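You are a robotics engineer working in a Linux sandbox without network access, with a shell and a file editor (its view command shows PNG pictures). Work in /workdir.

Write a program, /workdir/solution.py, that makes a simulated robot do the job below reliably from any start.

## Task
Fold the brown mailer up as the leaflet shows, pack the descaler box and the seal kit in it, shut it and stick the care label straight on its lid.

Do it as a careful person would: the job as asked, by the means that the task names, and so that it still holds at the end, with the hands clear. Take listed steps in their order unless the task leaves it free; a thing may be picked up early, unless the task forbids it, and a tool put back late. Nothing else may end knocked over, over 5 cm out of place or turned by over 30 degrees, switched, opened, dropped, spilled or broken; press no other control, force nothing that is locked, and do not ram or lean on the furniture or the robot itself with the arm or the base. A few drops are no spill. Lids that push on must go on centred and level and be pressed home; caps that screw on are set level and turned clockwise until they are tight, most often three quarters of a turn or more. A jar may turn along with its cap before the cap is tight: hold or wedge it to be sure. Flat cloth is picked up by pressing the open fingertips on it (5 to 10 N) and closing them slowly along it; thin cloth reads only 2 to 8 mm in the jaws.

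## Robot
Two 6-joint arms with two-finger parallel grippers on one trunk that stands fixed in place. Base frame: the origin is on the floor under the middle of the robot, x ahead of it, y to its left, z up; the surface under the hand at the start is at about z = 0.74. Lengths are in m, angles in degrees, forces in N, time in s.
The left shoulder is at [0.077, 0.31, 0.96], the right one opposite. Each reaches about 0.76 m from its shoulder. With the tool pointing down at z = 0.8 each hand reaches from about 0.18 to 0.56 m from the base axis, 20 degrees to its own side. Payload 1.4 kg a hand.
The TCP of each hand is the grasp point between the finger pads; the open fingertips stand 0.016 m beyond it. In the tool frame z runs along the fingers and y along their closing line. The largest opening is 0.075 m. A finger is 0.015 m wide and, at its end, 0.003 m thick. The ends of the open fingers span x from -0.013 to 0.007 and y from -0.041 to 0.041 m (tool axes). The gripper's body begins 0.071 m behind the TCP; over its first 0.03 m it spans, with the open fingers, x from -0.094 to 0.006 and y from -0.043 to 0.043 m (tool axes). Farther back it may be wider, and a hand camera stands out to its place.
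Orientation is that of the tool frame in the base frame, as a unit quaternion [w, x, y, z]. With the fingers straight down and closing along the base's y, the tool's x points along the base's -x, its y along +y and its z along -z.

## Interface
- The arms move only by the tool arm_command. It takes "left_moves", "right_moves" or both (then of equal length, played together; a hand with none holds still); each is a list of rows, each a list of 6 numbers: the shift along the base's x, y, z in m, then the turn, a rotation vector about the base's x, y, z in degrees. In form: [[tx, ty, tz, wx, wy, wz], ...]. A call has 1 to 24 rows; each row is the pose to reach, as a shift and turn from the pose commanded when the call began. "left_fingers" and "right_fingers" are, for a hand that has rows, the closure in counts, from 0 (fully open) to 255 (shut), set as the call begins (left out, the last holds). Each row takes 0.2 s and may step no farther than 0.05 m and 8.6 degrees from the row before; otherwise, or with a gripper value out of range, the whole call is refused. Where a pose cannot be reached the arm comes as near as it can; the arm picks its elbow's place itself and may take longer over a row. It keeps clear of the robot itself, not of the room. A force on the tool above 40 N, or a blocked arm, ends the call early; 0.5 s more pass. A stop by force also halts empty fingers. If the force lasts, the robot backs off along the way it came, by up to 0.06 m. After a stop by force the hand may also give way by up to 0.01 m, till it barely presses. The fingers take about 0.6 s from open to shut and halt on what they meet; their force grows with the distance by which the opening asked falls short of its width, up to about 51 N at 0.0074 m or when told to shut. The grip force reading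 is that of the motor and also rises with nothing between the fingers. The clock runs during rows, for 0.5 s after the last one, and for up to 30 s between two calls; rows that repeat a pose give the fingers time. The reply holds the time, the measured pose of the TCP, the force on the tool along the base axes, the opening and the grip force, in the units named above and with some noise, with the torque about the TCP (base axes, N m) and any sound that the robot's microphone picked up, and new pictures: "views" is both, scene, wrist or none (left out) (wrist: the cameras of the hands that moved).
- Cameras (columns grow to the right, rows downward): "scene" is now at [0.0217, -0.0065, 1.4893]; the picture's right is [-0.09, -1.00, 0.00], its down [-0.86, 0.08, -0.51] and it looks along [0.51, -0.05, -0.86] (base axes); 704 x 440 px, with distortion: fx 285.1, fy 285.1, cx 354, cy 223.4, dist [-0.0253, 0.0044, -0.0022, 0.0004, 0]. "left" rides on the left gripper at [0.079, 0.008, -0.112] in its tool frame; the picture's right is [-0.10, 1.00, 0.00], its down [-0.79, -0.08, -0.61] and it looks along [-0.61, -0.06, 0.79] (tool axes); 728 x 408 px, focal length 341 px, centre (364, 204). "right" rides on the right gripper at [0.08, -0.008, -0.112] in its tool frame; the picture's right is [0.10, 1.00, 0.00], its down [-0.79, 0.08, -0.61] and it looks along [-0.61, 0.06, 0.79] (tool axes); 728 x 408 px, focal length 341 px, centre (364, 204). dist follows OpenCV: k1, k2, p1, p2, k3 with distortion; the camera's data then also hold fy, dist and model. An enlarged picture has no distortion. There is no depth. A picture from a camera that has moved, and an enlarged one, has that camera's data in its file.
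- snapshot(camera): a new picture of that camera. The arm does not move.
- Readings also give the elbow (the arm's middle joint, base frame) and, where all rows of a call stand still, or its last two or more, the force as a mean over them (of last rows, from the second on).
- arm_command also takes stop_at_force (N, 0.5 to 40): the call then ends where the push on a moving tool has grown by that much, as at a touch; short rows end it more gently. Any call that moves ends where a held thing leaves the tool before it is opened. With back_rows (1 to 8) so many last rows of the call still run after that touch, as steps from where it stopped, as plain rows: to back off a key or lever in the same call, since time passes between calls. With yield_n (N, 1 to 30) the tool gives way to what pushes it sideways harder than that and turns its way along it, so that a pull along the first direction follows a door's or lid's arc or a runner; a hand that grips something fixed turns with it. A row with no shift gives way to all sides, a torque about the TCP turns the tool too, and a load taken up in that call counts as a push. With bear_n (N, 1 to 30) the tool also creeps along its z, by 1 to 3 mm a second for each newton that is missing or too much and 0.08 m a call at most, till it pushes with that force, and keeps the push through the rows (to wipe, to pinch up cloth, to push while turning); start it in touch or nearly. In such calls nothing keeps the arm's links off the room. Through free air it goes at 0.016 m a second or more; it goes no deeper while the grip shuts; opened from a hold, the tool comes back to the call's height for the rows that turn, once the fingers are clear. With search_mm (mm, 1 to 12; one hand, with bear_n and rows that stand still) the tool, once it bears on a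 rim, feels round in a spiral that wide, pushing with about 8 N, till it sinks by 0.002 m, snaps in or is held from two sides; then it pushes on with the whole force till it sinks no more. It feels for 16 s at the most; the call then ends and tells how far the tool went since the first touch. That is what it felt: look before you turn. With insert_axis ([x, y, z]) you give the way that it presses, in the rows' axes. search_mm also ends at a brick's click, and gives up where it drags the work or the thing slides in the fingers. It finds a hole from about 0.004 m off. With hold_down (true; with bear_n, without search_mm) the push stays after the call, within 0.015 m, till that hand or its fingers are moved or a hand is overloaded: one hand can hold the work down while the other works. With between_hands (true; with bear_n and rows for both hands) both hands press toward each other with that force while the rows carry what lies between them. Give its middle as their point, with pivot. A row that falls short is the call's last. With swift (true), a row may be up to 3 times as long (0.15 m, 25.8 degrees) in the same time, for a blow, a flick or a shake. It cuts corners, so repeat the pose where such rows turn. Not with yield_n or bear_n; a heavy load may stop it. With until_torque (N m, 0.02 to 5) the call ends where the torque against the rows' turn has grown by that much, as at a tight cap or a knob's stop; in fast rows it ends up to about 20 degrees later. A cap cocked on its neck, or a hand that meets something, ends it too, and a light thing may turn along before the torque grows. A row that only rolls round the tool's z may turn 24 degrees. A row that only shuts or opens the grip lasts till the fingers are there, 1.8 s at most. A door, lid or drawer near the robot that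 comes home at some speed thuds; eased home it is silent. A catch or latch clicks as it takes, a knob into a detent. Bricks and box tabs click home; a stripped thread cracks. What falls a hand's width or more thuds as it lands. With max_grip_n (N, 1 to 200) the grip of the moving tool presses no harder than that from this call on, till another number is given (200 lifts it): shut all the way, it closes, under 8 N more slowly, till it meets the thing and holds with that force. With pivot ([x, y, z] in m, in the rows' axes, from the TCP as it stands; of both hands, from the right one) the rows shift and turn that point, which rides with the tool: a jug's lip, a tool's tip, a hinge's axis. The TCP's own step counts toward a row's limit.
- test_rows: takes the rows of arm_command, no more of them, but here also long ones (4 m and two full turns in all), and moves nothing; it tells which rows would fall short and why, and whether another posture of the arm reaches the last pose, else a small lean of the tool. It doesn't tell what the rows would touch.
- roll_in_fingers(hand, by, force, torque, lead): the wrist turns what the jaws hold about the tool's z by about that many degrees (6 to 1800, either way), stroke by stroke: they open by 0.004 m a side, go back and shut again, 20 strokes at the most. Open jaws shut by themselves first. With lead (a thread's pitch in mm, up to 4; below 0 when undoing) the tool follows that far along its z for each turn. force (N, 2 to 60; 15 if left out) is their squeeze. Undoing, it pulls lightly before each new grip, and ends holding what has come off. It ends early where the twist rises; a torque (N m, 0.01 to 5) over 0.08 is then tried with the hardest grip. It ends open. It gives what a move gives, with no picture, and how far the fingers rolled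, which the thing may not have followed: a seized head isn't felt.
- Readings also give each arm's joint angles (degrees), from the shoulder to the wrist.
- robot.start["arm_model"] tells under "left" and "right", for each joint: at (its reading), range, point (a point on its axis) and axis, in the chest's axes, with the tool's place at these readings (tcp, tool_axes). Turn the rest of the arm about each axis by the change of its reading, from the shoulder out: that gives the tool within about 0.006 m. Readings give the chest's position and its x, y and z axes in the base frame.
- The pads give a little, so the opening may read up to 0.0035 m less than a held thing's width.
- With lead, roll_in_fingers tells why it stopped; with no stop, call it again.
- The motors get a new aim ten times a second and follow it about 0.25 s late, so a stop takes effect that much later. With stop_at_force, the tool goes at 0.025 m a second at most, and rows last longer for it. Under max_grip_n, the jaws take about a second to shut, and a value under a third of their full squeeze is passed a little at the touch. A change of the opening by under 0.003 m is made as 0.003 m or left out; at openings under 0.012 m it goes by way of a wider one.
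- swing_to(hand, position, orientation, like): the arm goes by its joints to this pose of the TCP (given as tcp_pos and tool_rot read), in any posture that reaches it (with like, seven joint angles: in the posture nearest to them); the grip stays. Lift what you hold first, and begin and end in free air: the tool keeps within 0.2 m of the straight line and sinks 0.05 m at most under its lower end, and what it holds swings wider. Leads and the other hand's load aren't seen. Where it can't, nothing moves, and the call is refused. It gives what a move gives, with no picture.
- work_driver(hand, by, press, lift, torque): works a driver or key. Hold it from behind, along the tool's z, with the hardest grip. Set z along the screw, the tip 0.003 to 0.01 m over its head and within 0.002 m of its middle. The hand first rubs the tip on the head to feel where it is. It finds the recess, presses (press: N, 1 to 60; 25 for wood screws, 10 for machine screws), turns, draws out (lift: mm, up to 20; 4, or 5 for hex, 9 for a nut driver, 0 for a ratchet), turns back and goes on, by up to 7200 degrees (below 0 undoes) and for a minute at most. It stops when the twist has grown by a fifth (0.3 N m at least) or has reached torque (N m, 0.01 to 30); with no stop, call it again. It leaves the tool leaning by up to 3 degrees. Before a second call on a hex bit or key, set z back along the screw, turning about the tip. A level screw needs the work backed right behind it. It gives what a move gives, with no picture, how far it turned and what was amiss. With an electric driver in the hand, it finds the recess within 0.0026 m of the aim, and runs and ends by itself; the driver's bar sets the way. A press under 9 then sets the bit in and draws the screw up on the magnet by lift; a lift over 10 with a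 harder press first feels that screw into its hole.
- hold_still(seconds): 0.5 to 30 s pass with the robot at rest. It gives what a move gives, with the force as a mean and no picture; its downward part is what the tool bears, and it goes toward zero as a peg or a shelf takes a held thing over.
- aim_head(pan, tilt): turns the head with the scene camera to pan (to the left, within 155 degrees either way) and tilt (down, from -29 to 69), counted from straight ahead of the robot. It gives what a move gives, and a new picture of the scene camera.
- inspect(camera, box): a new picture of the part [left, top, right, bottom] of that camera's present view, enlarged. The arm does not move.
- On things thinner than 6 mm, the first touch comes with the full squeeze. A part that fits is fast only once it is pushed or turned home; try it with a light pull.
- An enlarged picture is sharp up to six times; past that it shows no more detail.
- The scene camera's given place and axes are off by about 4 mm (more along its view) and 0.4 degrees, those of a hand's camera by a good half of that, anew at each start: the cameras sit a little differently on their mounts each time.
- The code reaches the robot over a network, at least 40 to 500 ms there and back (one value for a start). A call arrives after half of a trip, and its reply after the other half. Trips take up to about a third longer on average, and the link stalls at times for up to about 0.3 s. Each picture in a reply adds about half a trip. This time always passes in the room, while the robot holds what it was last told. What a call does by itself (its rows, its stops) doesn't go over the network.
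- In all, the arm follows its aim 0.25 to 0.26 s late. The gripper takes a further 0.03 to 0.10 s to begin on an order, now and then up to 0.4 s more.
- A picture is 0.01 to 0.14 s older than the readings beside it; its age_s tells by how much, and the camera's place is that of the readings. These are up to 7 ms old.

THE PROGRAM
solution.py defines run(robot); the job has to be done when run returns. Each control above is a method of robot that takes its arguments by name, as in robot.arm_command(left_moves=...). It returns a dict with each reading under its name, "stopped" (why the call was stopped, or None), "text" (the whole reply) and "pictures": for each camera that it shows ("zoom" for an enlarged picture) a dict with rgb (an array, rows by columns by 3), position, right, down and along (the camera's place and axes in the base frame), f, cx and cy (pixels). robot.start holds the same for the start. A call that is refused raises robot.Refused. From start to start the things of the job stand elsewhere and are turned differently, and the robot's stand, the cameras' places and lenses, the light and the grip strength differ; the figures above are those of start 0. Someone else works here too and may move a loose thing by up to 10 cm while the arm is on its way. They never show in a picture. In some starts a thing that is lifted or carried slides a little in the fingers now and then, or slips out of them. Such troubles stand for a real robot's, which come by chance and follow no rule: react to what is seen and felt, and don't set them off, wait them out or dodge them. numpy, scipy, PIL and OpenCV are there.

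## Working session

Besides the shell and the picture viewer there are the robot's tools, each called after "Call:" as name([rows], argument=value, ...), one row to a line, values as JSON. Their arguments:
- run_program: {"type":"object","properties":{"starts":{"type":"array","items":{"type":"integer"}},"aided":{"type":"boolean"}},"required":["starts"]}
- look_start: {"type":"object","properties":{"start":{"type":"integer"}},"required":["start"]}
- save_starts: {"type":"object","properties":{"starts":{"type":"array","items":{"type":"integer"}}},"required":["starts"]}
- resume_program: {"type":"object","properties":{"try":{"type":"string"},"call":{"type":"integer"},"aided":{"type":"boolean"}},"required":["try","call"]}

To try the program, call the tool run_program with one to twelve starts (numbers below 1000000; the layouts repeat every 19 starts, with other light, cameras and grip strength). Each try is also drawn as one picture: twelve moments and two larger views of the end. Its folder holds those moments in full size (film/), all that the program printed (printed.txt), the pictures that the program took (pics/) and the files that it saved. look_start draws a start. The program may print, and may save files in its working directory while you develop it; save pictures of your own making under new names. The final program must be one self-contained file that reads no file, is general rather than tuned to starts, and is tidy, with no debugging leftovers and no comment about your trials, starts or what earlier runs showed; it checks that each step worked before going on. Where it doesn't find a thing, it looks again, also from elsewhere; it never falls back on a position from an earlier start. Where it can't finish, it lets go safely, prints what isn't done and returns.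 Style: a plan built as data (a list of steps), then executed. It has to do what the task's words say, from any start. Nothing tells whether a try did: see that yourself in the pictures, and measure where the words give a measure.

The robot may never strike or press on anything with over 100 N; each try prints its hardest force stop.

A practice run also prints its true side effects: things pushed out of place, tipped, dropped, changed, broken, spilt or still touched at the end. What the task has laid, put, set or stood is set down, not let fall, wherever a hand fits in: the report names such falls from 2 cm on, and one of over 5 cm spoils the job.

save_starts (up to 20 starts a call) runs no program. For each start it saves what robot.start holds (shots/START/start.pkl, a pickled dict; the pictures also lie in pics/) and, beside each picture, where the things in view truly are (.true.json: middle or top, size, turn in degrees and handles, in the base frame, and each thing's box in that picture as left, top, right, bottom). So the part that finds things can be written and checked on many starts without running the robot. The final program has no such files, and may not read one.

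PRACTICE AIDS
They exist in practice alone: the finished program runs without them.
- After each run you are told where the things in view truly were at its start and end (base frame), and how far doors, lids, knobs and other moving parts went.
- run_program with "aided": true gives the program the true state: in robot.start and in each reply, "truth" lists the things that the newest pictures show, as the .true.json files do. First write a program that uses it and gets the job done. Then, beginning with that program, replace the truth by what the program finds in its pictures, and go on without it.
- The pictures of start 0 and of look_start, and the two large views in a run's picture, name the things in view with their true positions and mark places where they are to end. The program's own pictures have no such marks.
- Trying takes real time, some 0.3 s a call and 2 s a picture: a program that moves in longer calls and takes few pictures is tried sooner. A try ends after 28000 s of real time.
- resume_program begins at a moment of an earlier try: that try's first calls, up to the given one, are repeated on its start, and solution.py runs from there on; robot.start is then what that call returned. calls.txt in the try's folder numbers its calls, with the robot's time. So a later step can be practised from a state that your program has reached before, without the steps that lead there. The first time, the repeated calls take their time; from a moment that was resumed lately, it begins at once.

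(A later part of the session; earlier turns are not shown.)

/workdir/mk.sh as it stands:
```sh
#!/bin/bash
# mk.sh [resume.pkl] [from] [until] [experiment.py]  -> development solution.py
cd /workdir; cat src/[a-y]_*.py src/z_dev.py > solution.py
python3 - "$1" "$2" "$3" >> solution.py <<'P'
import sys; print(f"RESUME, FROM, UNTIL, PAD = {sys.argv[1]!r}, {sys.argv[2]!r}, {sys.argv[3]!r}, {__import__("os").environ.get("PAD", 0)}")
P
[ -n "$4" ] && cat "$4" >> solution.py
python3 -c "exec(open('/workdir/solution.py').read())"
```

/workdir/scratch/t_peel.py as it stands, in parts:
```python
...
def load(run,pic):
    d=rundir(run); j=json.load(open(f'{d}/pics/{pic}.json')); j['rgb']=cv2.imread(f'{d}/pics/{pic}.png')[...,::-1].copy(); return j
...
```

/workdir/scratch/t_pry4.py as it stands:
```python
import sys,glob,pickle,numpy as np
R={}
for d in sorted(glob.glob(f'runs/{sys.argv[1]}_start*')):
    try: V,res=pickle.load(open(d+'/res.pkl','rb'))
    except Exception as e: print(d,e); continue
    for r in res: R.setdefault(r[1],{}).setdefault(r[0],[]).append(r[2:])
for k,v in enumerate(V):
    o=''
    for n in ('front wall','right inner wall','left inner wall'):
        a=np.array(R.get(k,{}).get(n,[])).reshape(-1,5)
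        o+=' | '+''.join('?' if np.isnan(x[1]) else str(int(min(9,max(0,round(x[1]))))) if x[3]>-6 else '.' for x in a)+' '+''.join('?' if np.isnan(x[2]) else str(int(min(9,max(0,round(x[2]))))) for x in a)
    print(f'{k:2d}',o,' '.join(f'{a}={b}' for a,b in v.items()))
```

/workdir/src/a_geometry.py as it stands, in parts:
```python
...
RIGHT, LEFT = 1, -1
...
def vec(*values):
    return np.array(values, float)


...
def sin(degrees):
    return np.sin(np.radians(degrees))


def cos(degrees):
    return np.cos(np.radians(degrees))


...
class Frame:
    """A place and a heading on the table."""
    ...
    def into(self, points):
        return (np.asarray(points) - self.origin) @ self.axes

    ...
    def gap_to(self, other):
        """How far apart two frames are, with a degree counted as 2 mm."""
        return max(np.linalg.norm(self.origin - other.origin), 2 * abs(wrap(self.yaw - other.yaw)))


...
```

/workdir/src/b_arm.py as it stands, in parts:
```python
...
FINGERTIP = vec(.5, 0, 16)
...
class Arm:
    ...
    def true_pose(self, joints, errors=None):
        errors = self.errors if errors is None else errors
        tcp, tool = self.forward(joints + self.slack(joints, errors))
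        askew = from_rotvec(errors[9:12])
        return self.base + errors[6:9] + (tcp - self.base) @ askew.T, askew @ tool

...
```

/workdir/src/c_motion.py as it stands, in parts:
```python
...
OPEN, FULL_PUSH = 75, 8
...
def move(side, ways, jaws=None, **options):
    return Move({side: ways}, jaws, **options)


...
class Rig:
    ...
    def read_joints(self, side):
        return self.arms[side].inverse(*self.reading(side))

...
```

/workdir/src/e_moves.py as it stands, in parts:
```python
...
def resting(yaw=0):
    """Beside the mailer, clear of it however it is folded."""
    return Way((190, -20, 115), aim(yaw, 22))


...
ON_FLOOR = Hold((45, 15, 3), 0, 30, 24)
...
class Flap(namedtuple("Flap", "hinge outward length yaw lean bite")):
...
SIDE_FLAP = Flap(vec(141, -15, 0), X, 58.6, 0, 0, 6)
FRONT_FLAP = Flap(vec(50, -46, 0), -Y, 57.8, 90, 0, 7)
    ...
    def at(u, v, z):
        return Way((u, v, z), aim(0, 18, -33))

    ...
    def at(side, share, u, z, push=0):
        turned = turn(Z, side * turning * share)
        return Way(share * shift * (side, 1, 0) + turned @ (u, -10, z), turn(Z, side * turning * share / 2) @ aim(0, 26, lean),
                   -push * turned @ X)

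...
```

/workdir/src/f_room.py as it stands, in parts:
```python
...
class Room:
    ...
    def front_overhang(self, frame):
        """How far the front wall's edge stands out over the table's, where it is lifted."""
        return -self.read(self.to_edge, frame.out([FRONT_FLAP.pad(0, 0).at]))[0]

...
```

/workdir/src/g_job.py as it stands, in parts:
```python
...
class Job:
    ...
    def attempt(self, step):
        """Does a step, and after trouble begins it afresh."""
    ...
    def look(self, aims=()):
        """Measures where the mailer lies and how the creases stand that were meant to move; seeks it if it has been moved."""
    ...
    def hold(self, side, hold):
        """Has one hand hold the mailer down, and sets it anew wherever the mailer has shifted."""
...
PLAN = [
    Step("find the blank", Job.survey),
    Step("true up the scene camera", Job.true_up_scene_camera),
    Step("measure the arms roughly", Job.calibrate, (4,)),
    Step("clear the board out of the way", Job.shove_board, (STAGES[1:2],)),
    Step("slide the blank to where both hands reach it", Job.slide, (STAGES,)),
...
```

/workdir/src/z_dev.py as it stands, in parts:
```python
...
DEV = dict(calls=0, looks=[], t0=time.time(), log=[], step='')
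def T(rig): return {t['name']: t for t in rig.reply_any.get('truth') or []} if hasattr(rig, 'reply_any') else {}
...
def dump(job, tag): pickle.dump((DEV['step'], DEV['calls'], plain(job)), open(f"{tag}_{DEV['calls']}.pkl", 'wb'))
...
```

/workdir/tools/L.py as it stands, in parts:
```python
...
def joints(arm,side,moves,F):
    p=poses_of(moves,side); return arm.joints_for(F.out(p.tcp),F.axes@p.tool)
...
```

```bash
cd /workdir; python3 scratch/t_pry4.py 123
```

```text
 0  | 236445 111111 | 432 222 | 325 212 
 1  | 134454 111111 | 333 222 | 224 212 push=3 bite=4.5
 2  | 001.13 101111 | 223 222 | 224 222 push=2 bite=4
 3  | 111444 111111 | 222 222 | 324 122 push=3 bite=3
 4  | 221110 111110 | 302 202 | 213 122 push=1.5 bite=2.5
 5  | 145645 111111 | 232 222 | 224 123 tilt=1.5
 6  | 0.5445 101111 | 132 222 | .33 111 tilt=5
 7  | 135454 111111 | 223 122 | 335 234 lean=10
 8  | 1444 1111 | 212 222 | 234 123 lean=-10
 9  | 1344 1111 | 133 222 | 236 212 yaw=7
10  | 2245 1110 | 142 222 | 314 222 yaw=-7
11  | 2455 1111 | 123 222 | 245 233 rows=1
12  | 1355 1110 | 232 211 | 336 223 rows=10
13  | 1355 1100 | 212 211 | 245 123 down=7
14  | 445 110 | 233 334 | 255 343 jaws=0 tilt=-5
15  | 334 111 | 122 222 | 132 233 jaws=0 tilt=-5 push=3 bite=4.5
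16  | 2.. 111 | 2.3 304 | 345 334 jaws=0 tilt=-15 push=3 bite=4.5
17  | 3.1 111 | 221 222 | 254 332 jaws=0 tilt=0 push=3 bite=4.5
18  | 414 111 | 232 222 | 333 221 tilt=1.5 push=3 bite=4.5
19  | 424 111 | 232 221 | 335 223 lean=10 push=3 bite=4.5
20  | 444 111 | 121 221 | 344 122 rows=0
21  | 333 111 | 111 222 | 135 222 rows=0 push=3 bite=4.5
22  | 454 111 | 233 222 | 236 223 
```

```bash
cd /workdir; cat > exp/pry3.py <<'E'
def experiment(job):
    fl, side, name = FRONT_FLAP, RIGHT, 'front wall'
    job.hold(-side, ON_FLOOR); job.rig.play([move(side, [resting(90)])], job.frame)
    pad, arc = fl.pad, fl.pad_on_arc
    out = []
    def tpose(): m = T(job.rig)['brown mailer']; return vec(*np.array(m['centre'][:2]) * 1000, m['yaw'])
    def play(ways, tag='', **o):
        job.rig.play([move(side, ways, OPEN, **o)], job.frame)
        arm = job.rig.arms[side]; tcp, tool = arm.true_pose(job.rig.read_joints(side)); pt = FINGERTIP + (*ways[-1].touch, 0)
        q = job.frame.into(tcp + tool @ pt) - fl.hinge; a = T(job.rig).get('brown mailer ' + name, {}).get('now', np.nan)
        ax = job.frame.axes.T @ tool; tilt = np.degrees(np.arcsin(-ax[:, 2] @ fl.outward))
        out.append(f"{tag:6s} a {a:5.1f} edge {fl.length * cos(a):5.1f} {fl.length * sin(a):5.1f} tip {q @ fl.outward:5.1f} {q[2]:5.1f} u {q[0]:4.1f} tilt {tilt:4.1f} aim z {ways[-1].at[2]:4.1f} f {job.frame.axes.T @ job.rig.reply['right_wrist_force']} box {tpose()}")
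    play([pad(12, 80), pad(10, 15)])
    landing = [pad(7, 2.5), pad(7, 0, 0, -3)]
    bite = [pad(0, 0, 4.5, -3), pad(0, 0, 6, -3), pad(0, 0, 4.5)]
    for chunk in (1, 2, 3, 5, 7, 9):
        play([pad(9, 10), pad(8, 8)] + landing, 'land', step=5)
        play(bite + [pad(0, 2.5, 4.5)] * 2, 'nib', step=2)
        play([pad(1, 2.5)] + landing, 'land', step=2)
        rise = [arc(angle) for angle in (2, 4, 6, 8, 11, 14, 18, 22, 26)]
        if chunk == 1:
            play(bite, 'bite', step=8)
            for k in range(6): play(rise[k:k + 1], f'r{k}', step=8)
            last = 14
        else:
            play(bite + rise[:chunk], f'c{chunk}', step=8); last = (2, 4, 6, 8, 11, 14, 18, 22, 26)[chunk - 1]
        play([arc(last, 0, 2), arc(last, 0, 10), pad(9, 25)], 'off', step=4)
        play([pad(-8, 25), pad(-8, 1, 0, -4), pad(-8, 1, 0, -4), pad(-8, 14), pad(9, 14)], 'flat', step=8)
        job.rig.play([move(side, [80])], job.frame); job.look(); job.hold(-side, ON_FLOOR)
    open('out.txt', 'w').write('\n'.join(out)); DEV['say'] = ''
E
PAD=1900 ./mk.sh 122_start437/s08_188.pkl "" "" exp/pry3.py
```

```text
(no output)
```

Call:
resume_program(try="122_start437", call=188, aided=true)

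```text
start 437: the program ran to its end; ended at 678 s after 63 calls; force stops 0; side effects: cs box is still touched; picture: runs/124_start437/film.png
truly, at the start (base frame, m): brown mailer middle [0.326, -0.061, 0.741], turned -56.0 degrees; descaler box middle [0.409, 0.203, 0.757], turned -75.0 degrees; brown mailer inside top [0.329, -0.058, 0.742], turned -56.0 degrees; seal kit middle [0.489, 0.228, 0.757], turned -70.0 degrees; care label middle [0.295, -0.404, 0.815], turned -91.0 degrees; brown mailer left back ear middle [0.331, 0.062, 0.741], turned to 0.0 degrees (shut 90.0, open 0.0); brown mailer left lid wing middle [0.397, 0.101, 0.741], turned to 0.0 degrees (shut 90.0, open 0.0); brown mailer left wall top middle [0.247, 0.056, 0.741], turned to -0.0 degrees (shut 90.0, open 0.0); brown mailer left inner wall middle [0.229, 0.082, 0.741], turned to -0.0 degrees (shut 90.0, open 0.0); brown mailer right front ear middle [0.32, -0.183, 0.741], turned to -0.0 degrees (shut 90.0, open 0.0); brown mailer front wall middle [0.264, -0.102, 0.741], turned to 0.0 degrees (shut 90.0, open 0.0); brown mailer left outer wall middle [0.264, 0.03, 0.741], turned to -0.0 degrees (shut 90.0, open 0.0); brown mailer right outer wall middle [0.387, -0.152, 0.741], turned to -0.0 degrees (shut 90.0, open 0.0); brown mailer right wall top middle [0.405, -0.178, 0.741], turned to -0.0 degrees (shut 90.0, open 0.0); brown mailer back wall middle [0.388, -0.019, 0.741], turned to -0.0 degrees (shut 90.0, open 0.0); care set board middle [0.449, 0.216, 0.744], turned -73.0 degrees
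truly, at the end (base frame, m): brown mailer middle [0.369, -0.066, 0.741], turned -91.0 degrees; descaler box middle [0.4, 0.233, 0.757], turned -76.0 degrees; brown mailer inside top [0.373, -0.066, 0.742], turned -91.0 degrees; seal kit middle [0.48, 0.257, 0.757], turned -71.0 degrees; care label middle [0.295, -0.404, 0.815], turned -91.0 degrees; brown mailer left outer wall middle [0.37, 0.044, 0.741], turned to 0.2 degrees (shut 90.0, open 0.0); brown mailer left back ear middle [0.443, 0.032, 0.741], turned to 0.3 degrees (shut 90.0, open 0.0); brown mailer back wall middle [0.444, -0.066, 0.741], turned to 0.1 degrees (shut 90.0, open 0.0); brown mailer left wall top middle [0.37, 0.076, 0.741], turned to 8.4 degrees (shut 90.0, open 0.0); brown mailer left front ear middle [0.297, 0.033, 0.744], turned to 0.2 degrees (shut 90.0, open 0.0); brown mailer front wall middle [0.294, -0.065, 0.744], turned to 5.7 degrees (shut 90.0, open 0.0); brown mailer right front ear middle [0.295, -0.163, 0.744], turned to 0.0 degrees (shut 90.0, open 0.0); brown mailer left inner wall middle [0.37, 0.106, 0.747], turned to 2.8 degrees (shut 90.0, open 0.0); brown mailer left lid wing middle [0.519, 0.027, 0.741], turned to 0.1 degrees (shut 90.0, open 0.0); brown mailer right outer wall middle [0.368, -0.176, 0.741], turned to 0.5 degrees (shut 90.0, open 0.0); brown mailer lid middle [0.518, -0.067, 0.741], turned to -0.2 degrees (shut 90.0, open 0.0)
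truly, parts that move: brown mailer left back ear turns from 90 (shut) to 0 (open) degrees: 0 at the start, 0 to 0.3 on the way, 0.3 at the end; brown mailer left lid wing turns from 90 (shut) to 0 (open) degrees: 0 at the start, 0 to 0.1 on the way, 0.1 at the end; brown mailer left wall top turns from 90 (shut) to 0 (open) degrees: -0 at the start, -0 to 25.2 on the way, 8.4 at the end; brown mailer left inner wall turns from 90 (shut) to 0 (open) degrees: -0 at the start, -0 to 16.2 on the way, 2.8 at the end; brown mailer right front ear turns from 90 (shut) to 0 (open) degrees: -0 at the start, -0 to -0 on the way, 0 at the end; brown mailer front wall turns from 90 (shut) to 0 (open) degrees: 0 at the start, 0 to 25.7 on the way, 5.7 at the end; brown mailer left outer wall turns from 90 (shut) to 0 (open) degrees: -0 at the start, -0 to 1.6 on the way, 0.2 at the end; brown mailer right outer wall turns from 90 (shut) to 0 (open) degrees: -0 at the start, -0 to 1.2 on the way, 0.5 at the end
  #204 [356.9 -65.3 -94. ] e[-6.1 -1.3 -0. ] s0.77 
  #212 [358.2 -65.7 -93.3] e[-5.8 -1.7 -0.3] s0.81 
  #220 [359.2 -65.9 -92.8] e[-5.8 -0.9  0.2] s0.85 
  #228 [360.  -66.1 -92.3] e[-6.  -1.1 -0.3] s0.85 
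  #231 [360.  -66.1 -92.3] e[-6.  -1.1 -0.3] s0.83 
  #235 [360.  -66.2 -92.3] e[-6.  -1.2 -0.3] s0.80 
  #243 [361.2 -66.4 -91.8] e[-5.8 -1.4  0.2] s0.84 
  #251 [363.8 -66.7 -90.7] e[-5.2 -0.7  0.3] s0.81 
MOVED

============================================================================================================================================================================================================================================================================================================================================================================================================================================================================================================================================================================================================================================================================================================================================================================================================================================================================================================================================================================================================================================================================================================================================================================================================================================================================================================================================================================================================================================================================================================================================================================================================================================================================================================================================================================================================================================================================================================================================================================
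 DONE calls 251 real 431 sim 677.0 clicks 0 retries []
```

```bash
cd /workdir; cat runs/124_start437/out.txt
```

```text
       a   0.0 edge  57.8   0.0 tip  68.0  13.9 u -2.1 tilt  2.9 aim z 15.0 f [-0.6  0.5  2.3] box [362. -64. -94.]
land   a   0.0 edge  57.8   0.0 tip  64.9  -0.2 u  0.5 tilt  2.9 aim z  0.0 f [-0.9  0.2  4.2] box [362. -64. -94.]
nib    a   4.5 edge  57.6   4.5 tip  55.0   5.1 u  2.0 tilt  3.2 aim z  2.5 f [-1.7 -3.7 -1.9] box [362. -64. -94.]
land   a   0.7 edge  57.8   0.7 tip  64.5  -0.2 u  0.5 tilt  3.2 aim z  0.0 f [ 0.2 -0.3  4.2] box [362. -64. -94.]
bite   a   1.2 edge  57.8   1.2 tip  54.7   1.0 u  1.5 tilt  3.5 aim z  0.0 f [-0.6 -2.6 -0.9] box [363. -64. -94.]
r0     a   3.5 edge  57.7   3.5 tip  54.5   3.2 u  1.6 tilt  3.6 aim z  2.0 f [ 0.5 -3.1 -1.4] box [363. -64. -94.]
r1     a   5.4 edge  57.5   5.4 tip  54.4   5.3 u  1.7 tilt  3.6 aim z  4.0 f [ 0.1 -2.7 -1.4] box [363. -64. -94.]
r2     a   6.9 edge  57.4   6.9 tip  54.1   6.6 u  1.7 tilt  3.7 aim z  6.0 f [-0.5 -2.  -1.7] box [363. -64. -94.]
r3     a   9.0 edge  57.1   9.0 tip  54.0   8.9 u  1.7 tilt  3.7 aim z  8.0 f [ 0.1 -2.1 -2.2] box [363. -64. -94.]
r4     a  12.0 edge  56.5  12.0 tip  53.3  12.2 u  1.6 tilt  3.8 aim z 11.0 f [-1.3 -2.3 -3. ] box [363. -64. -94.]
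r5     a  13.6 edge  56.2  13.6 tip  52.9  13.4 u  1.9 tilt  3.9 aim z 14.0 f [-0.3 -3.6 -2. ] box [363. -64. -94.]
off    a   0.0 edge  57.8   0.0 tip  67.0  25.8 u -0.1 tilt  3.2 aim z 25.0 f [-2.   2.6 -3.3] box [363. -64. -94.]
flat   a   0.0 edge  57.8   0.0 tip  66.6  15.2 u  1.6 tilt  3.1 aim z 14.0 f [-1.9  2.5 -0.9] box [363. -64. -94.]
land   a   0.0 edge  57.8   0.0 tip  64.1   0.0 u  1.0 tilt  3.1 aim z  0.0 f [ 0.6 -0.2  4.2] box [363. -64. -94.]
nib    a   5.4 edge  57.5   5.4 tip  54.8   6.0 u  2.5 tilt  3.2 aim z  2.5 f [ 0.3 -2.  -1.4] box [363. -64. -94.]
land   a   0.6 edge  57.8   0.6 tip  65.0  -0.1 u  0.6 tilt  3.1 aim z  0.0 f [1.2 0.4 4.5] box [363. -64. -94.]
c2     a   5.8 edge  57.5   5.8 tip  54.0   6.6 u  1.6 tilt  3.6 aim z  4.0 f [-2.2 -0.4 -3.3] box [364. -64. -93.]
off    a   0.5 edge  57.8   0.5 tip  66.5  26.8 u  1.2 tilt  3.2 aim z 25.0 f [ 3.2 -1.7  0.9] box [364. -64. -93.]
flat   a   0.0 edge  57.8   0.0 tip  66.1  14.5 u  0.0 tilt  3.1 aim z 14.0 f [-1.7  1.5 -1.7] box [364. -64. -93.]
land   a   0.0 edge  57.8   0.0 tip  65.2  -0.1 u  0.4 tilt  2.9 aim z  0.0 f [-0.2 -0.7  3.8] box [364. -65. -93.]
nib    a   3.6 edge  57.7   3.6 tip  54.8   4.1 u  1.2 tilt  3.1 aim z  2.5 f [ 0.4 -3.8 -1.7] box [365. -65. -93.]
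land   a   0.9 edge  57.8   0.9 tip  65.4   0.0 u  1.0 tilt  3.0 aim z  0.0 f [ 2.3 -2.1  4.1] box [365. -65. -93.]
c3     a   8.4 edge  57.2   8.4 tip  53.8   7.9 u  2.3 tilt  3.5 aim z  6.0 f [-1.  -2.2 -1.9] box [365. -65. -93.]
off    a   0.0 edge  57.8   0.0 tip  66.7  25.5 u -0.3 tilt  3.1 aim z 25.0 f [ 0.4 -0.3 -1.6] box [365. -65. -93.]
flat   a   0.0 edge  57.8   0.0 tip  66.9  16.1 u -0.8 tilt  3.0 aim z 14.0 f [-0.7  1.  -0.4] box [365. -65. -93.]
land   a   0.0 edge  57.8   0.0 tip  66.5  -0.2 u  2.7 tilt  2.6 aim z  0.0 f [ 2.5 -2.1  4.5] box [365. -65. -93.]
nib    a   2.6 edge  57.7   2.6 tip  55.5   3.1 u  3.1 tilt  3.3 aim z  2.5 f [-0.  -3.5 -1.8] box [365. -65. -92.]
land   a   0.9 edge  57.8   0.9 tip  66.1   0.0 u  1.9 tilt  2.8 aim z  0.0 f [ 1.1 -0.9  3.8] box [365. -65. -92.]
c5     a  11.2 edge  56.7  11.2 tip  54.1  10.9 u  2.4 tilt  3.7 aim z 11.0 f [ 0.4 -2.8 -2.7] box [366. -65. -92.]
off    a   0.0 edge  57.8   0.0 tip  65.9  24.6 u  0.3 tilt  3.1 aim z 25.0 f [-1.3  1.2 -2.8] box [366. -65. -92.]
flat   a   0.0 edge  57.8   0.0 tip  66.5  14.5 u  0.3 tilt  3.0 aim z 14.0 f [-1.7  1.9 -0.5] box [366. -65. -92.]
land   a   0.0 edge  57.8   0.0 tip  65.4  -0.0 u  1.8 tilt  3.0 aim z  0.0 f [-1.3  0.3  4.7] box [366. -65. -92.]
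nib    a   1.2 edge  57.8   1.2 tip  46.1   5.2 u  0.1 tilt  5.7 aim z  2.5 f [-1.  -1.7 -0.3] box [366. -65. -92.]
land   a   1.2 edge  57.8   1.2 tip  65.0   0.0 u  1.1 tilt  3.3 aim z  0.0 f [ 1.9 -1.9  5.4] box [366. -65. -92.]
c7     a  18.0 edge  55.0  17.9 tip  52.3  17.5 u  2.3 tilt  3.6 aim z 17.9 f [-0.1 -3.4 -3.2] box [367. -65. -92.]
off    a   2.4 edge  57.7   2.4 tip  68.2  24.9 u  0.6 tilt  2.9 aim z 25.0 f [ 0.4  1.4 -2.8] box [367. -65. -92.]
flat   a   2.2 edge  57.8   2.2 tip  66.9  13.4 u -1.7 tilt  3.0 aim z 14.0 f [-1.2  1.8 -0.9] box [367. -65. -92.]
land   a   2.2 edge  57.8   2.2 tip  66.0  -0.2 u  0.9 tilt  2.8 aim z  0.0 f [0.1 0.  5.7] box [367. -65. -92.]
nib    a   8.6 edge  57.2   8.6 tip  55.2   5.8 u  2.1 tilt  3.4 aim z  2.5 f [-0.4 -2.1 -0.8] box [367. -65. -91.]
land   a   4.8 edge  57.6   4.8 tip  66.6  -0.3 u  0.8 tilt  2.8 aim z  0.0 f [ 3.3 -2.5  4.8] box [367. -65. -91.]
c9     a  25.7 edge  52.1  25.1 tip  48.6  23.9 u  2.2 tilt  3.9 aim z 25.3 f [ 0.2 -3.2 -2. ] box [369. -66. -91.]
off    a   6.7 edge  57.4   6.7 tip  67.0  24.0 u -0.2 tilt  3.1 aim z 25.0 f [-1.5  1.2 -1. ] box [369. -66. -91.]
flat   a   5.7 edge  57.5   5.7 tip  66.4  14.3 u -0.5 tilt  3.1 aim z 14.0 f [-1.1  2.1 -0.9] box [369. -66. -91.]
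```

```bash
cd /workdir; cat > scratch/t_pry5.py <<'E'
import sys,glob,pickle,numpy as np
R={}
for d in sorted(glob.glob(f'runs/{sys.argv[1]}_start*')):
    V,res=pickle.load(open(d+'/res.pkl','rb'))
    for r in res: R.setdefault(r[1],{}).setdefault(r[0],[]).append(r[2:])
for k,v in enumerate(V):
    o=''
    for n in ('front wall','right inner wall','left inner wall'):
        a=np.array(R.get(k,{}).get(n,[])).reshape(-1,5)
        o+=' | '+' '.join(f'{4+x[4]-x[1]:4.1f}' if x[3]>-6 else '   .' for x in a).ljust(29 if 'front' in n else 14)
    print(f'{k:2d}',o,' '.join(f'{a}={b}' for a,b in v.items()))
E
python3 scratch/t_pry5.py 123
```

```text
 0  |  3.0  2.6  1.0  0.5  1.1  0.7 |  1.5  0.3  0.4 |  1.8  2.2  1.2 
 1  |  2.9  2.3  0.4  0.8  0.5  0.8 |  2.5  1.3  1.6 |  1.9  2.4  1.0 push=3 bite=4.5
 2  |  3.3  6.3  5.6    .  4.8  0.7 |  2.6  1.3  0.9 |  1.9  1.7  1.4 push=2 bite=4
 3  |  2.8  4.6  6.1  0.5  0.5  0.4 |  2.8  1.4  1.4 |  1.6  2.6  1.1 push=3 bite=3
 4  |  3.0  2.5  5.7  4.2  4.1  7.0 |  2.4  4.8  1.0 |  1.7  2.8  1.6 push=1.5 bite=2.5
 5  |  2.9  1.8  0.5  0.9  0.6  0.7 |  3.0  1.0  1.2 |  1.8  2.2  0.6 tilt=1.5
 6  |  3.3    .  0.8  0.8  0.7  1.0 |  2.9  1.3  1.7 |    .  3.0  1.2 tilt=5
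 7  |  3.2  2.1  0.5  0.1  0.9  0.1 |  3.1  1.3  1.3 |  2.2  2.3  0.6 lean=10
 8  |  3.6  2.3  1.3  0.8           |  3.1  2.0  1.8 |  2.0  2.6  1.1 lean=-10
 9  |  3.1  2.2  0.8  0.5           |  2.7  1.0  1.1 |  2.1  2.5  0.9 yaw=7
10  |  3.1  2.1  0.9  0.8           |  2.9  1.4  1.1 |  1.8  2.1  0.9 yaw=-7
11  |  3.2  2.5  0.8  0.8           |  3.0  1.3  1.4 |  2.4  2.3  1.0 rows=1
12  |  2.9  2.4  0.9  0.5           |  2.5  1.3  1.6 |  1.4  2.0  0.9 rows=10
13  |  3.1  2.3  0.5  0.6           |  2.7  1.1  1.4 |  2.1  2.5  1.2 down=7
14  |  2.2  0.7  0.5                |  2.5  1.1  1.2 |  1.8  2.7  1.1 jaws=0 tilt=-5
15  |  1.8  0.8  1.0                |  2.4  1.0  1.3 |  2.2  2.2  1.7 jaws=0 tilt=-5 push=3 bite=4.5
16  |  2.2    .    .                |  2.5    .  1.3 |  2.0  2.1  0.8 jaws=0 tilt=-15 push=3 bite=4.5
17  |  2.1    .  5.9                |  2.7  1.3  1.4 |  2.0  2.2  0.8 jaws=0 tilt=0 push=3 bite=4.5
18  |  2.3  5.5  0.7                |  2.4  1.2  1.3 |  1.5  2.0  0.9 tilt=1.5 push=3 bite=4.5
19  |  2.5  2.1  0.8                |  2.2  0.9  1.5 |  1.8  1.9  1.3 lean=10 push=3 bite=4.5
20  |  2.6  1.4  0.8                |  2.7  1.6  1.6 |  2.3  2.6  1.4 rows=0
21  |  2.8  0.8  0.4                |  3.5  1.2  1.7 |  1.6  2.0  1.5 rows=0 push=3 bite=4.5
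22  |  2.8  0.9  0.7                |  3.0  1.1  1.9 |  1.9  2.4  0.7 
```

```bash
cd /workdir; cat > exp/pry4.py <<'E'
VARS = 'old 122 slow slow5 light nonib soft lean'.split()
def experiment(job):
    for s in PLAN[:7]: DEV['step'] = s.task; job.attempt(s)
    res = []
    def tpose(): m = T(job.rig)['brown mailer']; return vec(*np.array(m['centre'][:2]) * 1000, m['yaw'])
    try:
      for fl0, side, name, reps in ((FRONT_FLAP, RIGHT, 'front wall', 3), (SIDE_FLAP, LEFT, 'left inner wall', 1)):
        if name == 'front wall' and job.room.front_overhang(job.frame) > 0: continue
        DEV['step'] = name; job.hold(-side, ON_FLOOR)
        if fl0 is FRONT_FLAP: job.rig.play([move(side, [resting(90)])], job.frame)
        def height():
            t = T(job.rig); a = lambda n: t.get('brown mailer ' + n, {}).get('now', np.nan)
            if fl0 is FRONT_FLAP: return a(name)
            return np.nan_to_num(a(name.replace('inner', 'outer'))) * 2.07 + np.nan_to_num(a(name.split()[0] + ' wall top')) * 1.05 + a(name)
        play = lambda ways, **o: job.rig.play([move(side, ways, OPEN, **o)], job.frame)
        first = True
        for v in VARS * reps:
            fl = fl0._replace(lean=6) if v == 'lean' else fl0
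            pad, arc = fl.pad, fl.pad_on_arc
            if first: play([pad(12, 80), pad(10, 15)]); first = False; off = job.frame.pose - tpose()
            far = 5 if v == 'slow5' else 7
            landing = [pad(far, 2.5), pad(far, 0, 0, -3)]
            bite = [pad(0, 0, 4.5, -3), pad(0, 0, 6, -3), pad(0, 0, 4.5)]
            rise = [arc(a) for a in (2, 4, 6, 8, 11)]
            if v == 'light': bite = [pad(0, 0, 4.5, -1.5), pad(0, 0, 4.5, -1.5), pad(0, 0, 4.5, -1.5)]
            if v == 'soft': bite = [pad(0, 0, 4.5, -2), pad(0, 0, 5.5, -2), pad(0, 0, 5.5, -2), pad(0, 0, 3.5, -1.5)]; rise = [arc(a, 3.5) for a in (1, 2, 4, 6, 8, 11)]
            play([pad(9, 10), pad(8, 8)] + landing, step=5)
            if v != 'nonib': play(bite + [pad(0, 2.5, 3.5 if v == 'soft' else 4.5)] * 2 + [pad(1, 2.5)] + landing, step=2)
            h0 = height()
            if v == 'old': play(bite + rise, step=8)
            elif v == '122': play([pad(0, 0, 4.5, -3), pad(0, 0, 7, -3), pad(0, 0, 7)] + [arc(a, np.interp(a, (4, 11), (7, 4.5))) for a in (2, 4, 6, 8, 11)], step=8)
            else: play(bite + rise, step=2.1)
            h1 = height(); tcp, tool = job.rig.arms[side].true_pose(job.rig.read_joints(side)); a, b = job.rig.arms[side].true_pose(job.rig.joints[side])
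            d = (job.frame.axes.T @ (tcp + tool @ FINGERTIP - a - b @ FINGERTIP)) * (side, 1, 1)
            play([arc(11, 0, 2), pad(9, 18)], step=5)
            if height() > .15: play([pad(-8, 18), pad(-8, 1, 0, -4), pad(-8, 1, 0, -4), pad(-8, 14), pad(9, 14)], step=12)
            res.append((name, v, h0, h1, height(), d @ fl.outward, d[2]))
            job.frame = Frame(*(tpose() + off))
            if job.frame.gap_to(job.holder.frame) > 4:
                job.rig.play([move(side, [80])], job.frame); job.look(); job.hold(-side, ON_FLOOR); first = True
        job.rig.play([move(side, [80, resting(fl.yaw), resting()])], job.frame)
    finally: pickle.dump((VARS, res), open('res.pkl', 'wb')); DEV['say'] = len(res)
E
cat > scratch/t_pry6.py <<'E'
import sys,glob,pickle,numpy as np
for d in sorted(glob.glob(f'runs/{sys.argv[1]}_start*')):
    V,res=pickle.load(open(d+'/res.pkl','rb')); print(d)
    for v in V:
        print(f'  {v:6s}',' | '.join(f'{r[2]:3.1f} '+(f'{11+r[6]-r[3]:4.1f}' if r[5]>-7 else 'SLIP') for r in res if r[1]==v))
E
PAD=1900 ./mk.sh "" "" "" exp/pry4.py
```

```text
(no output)
```

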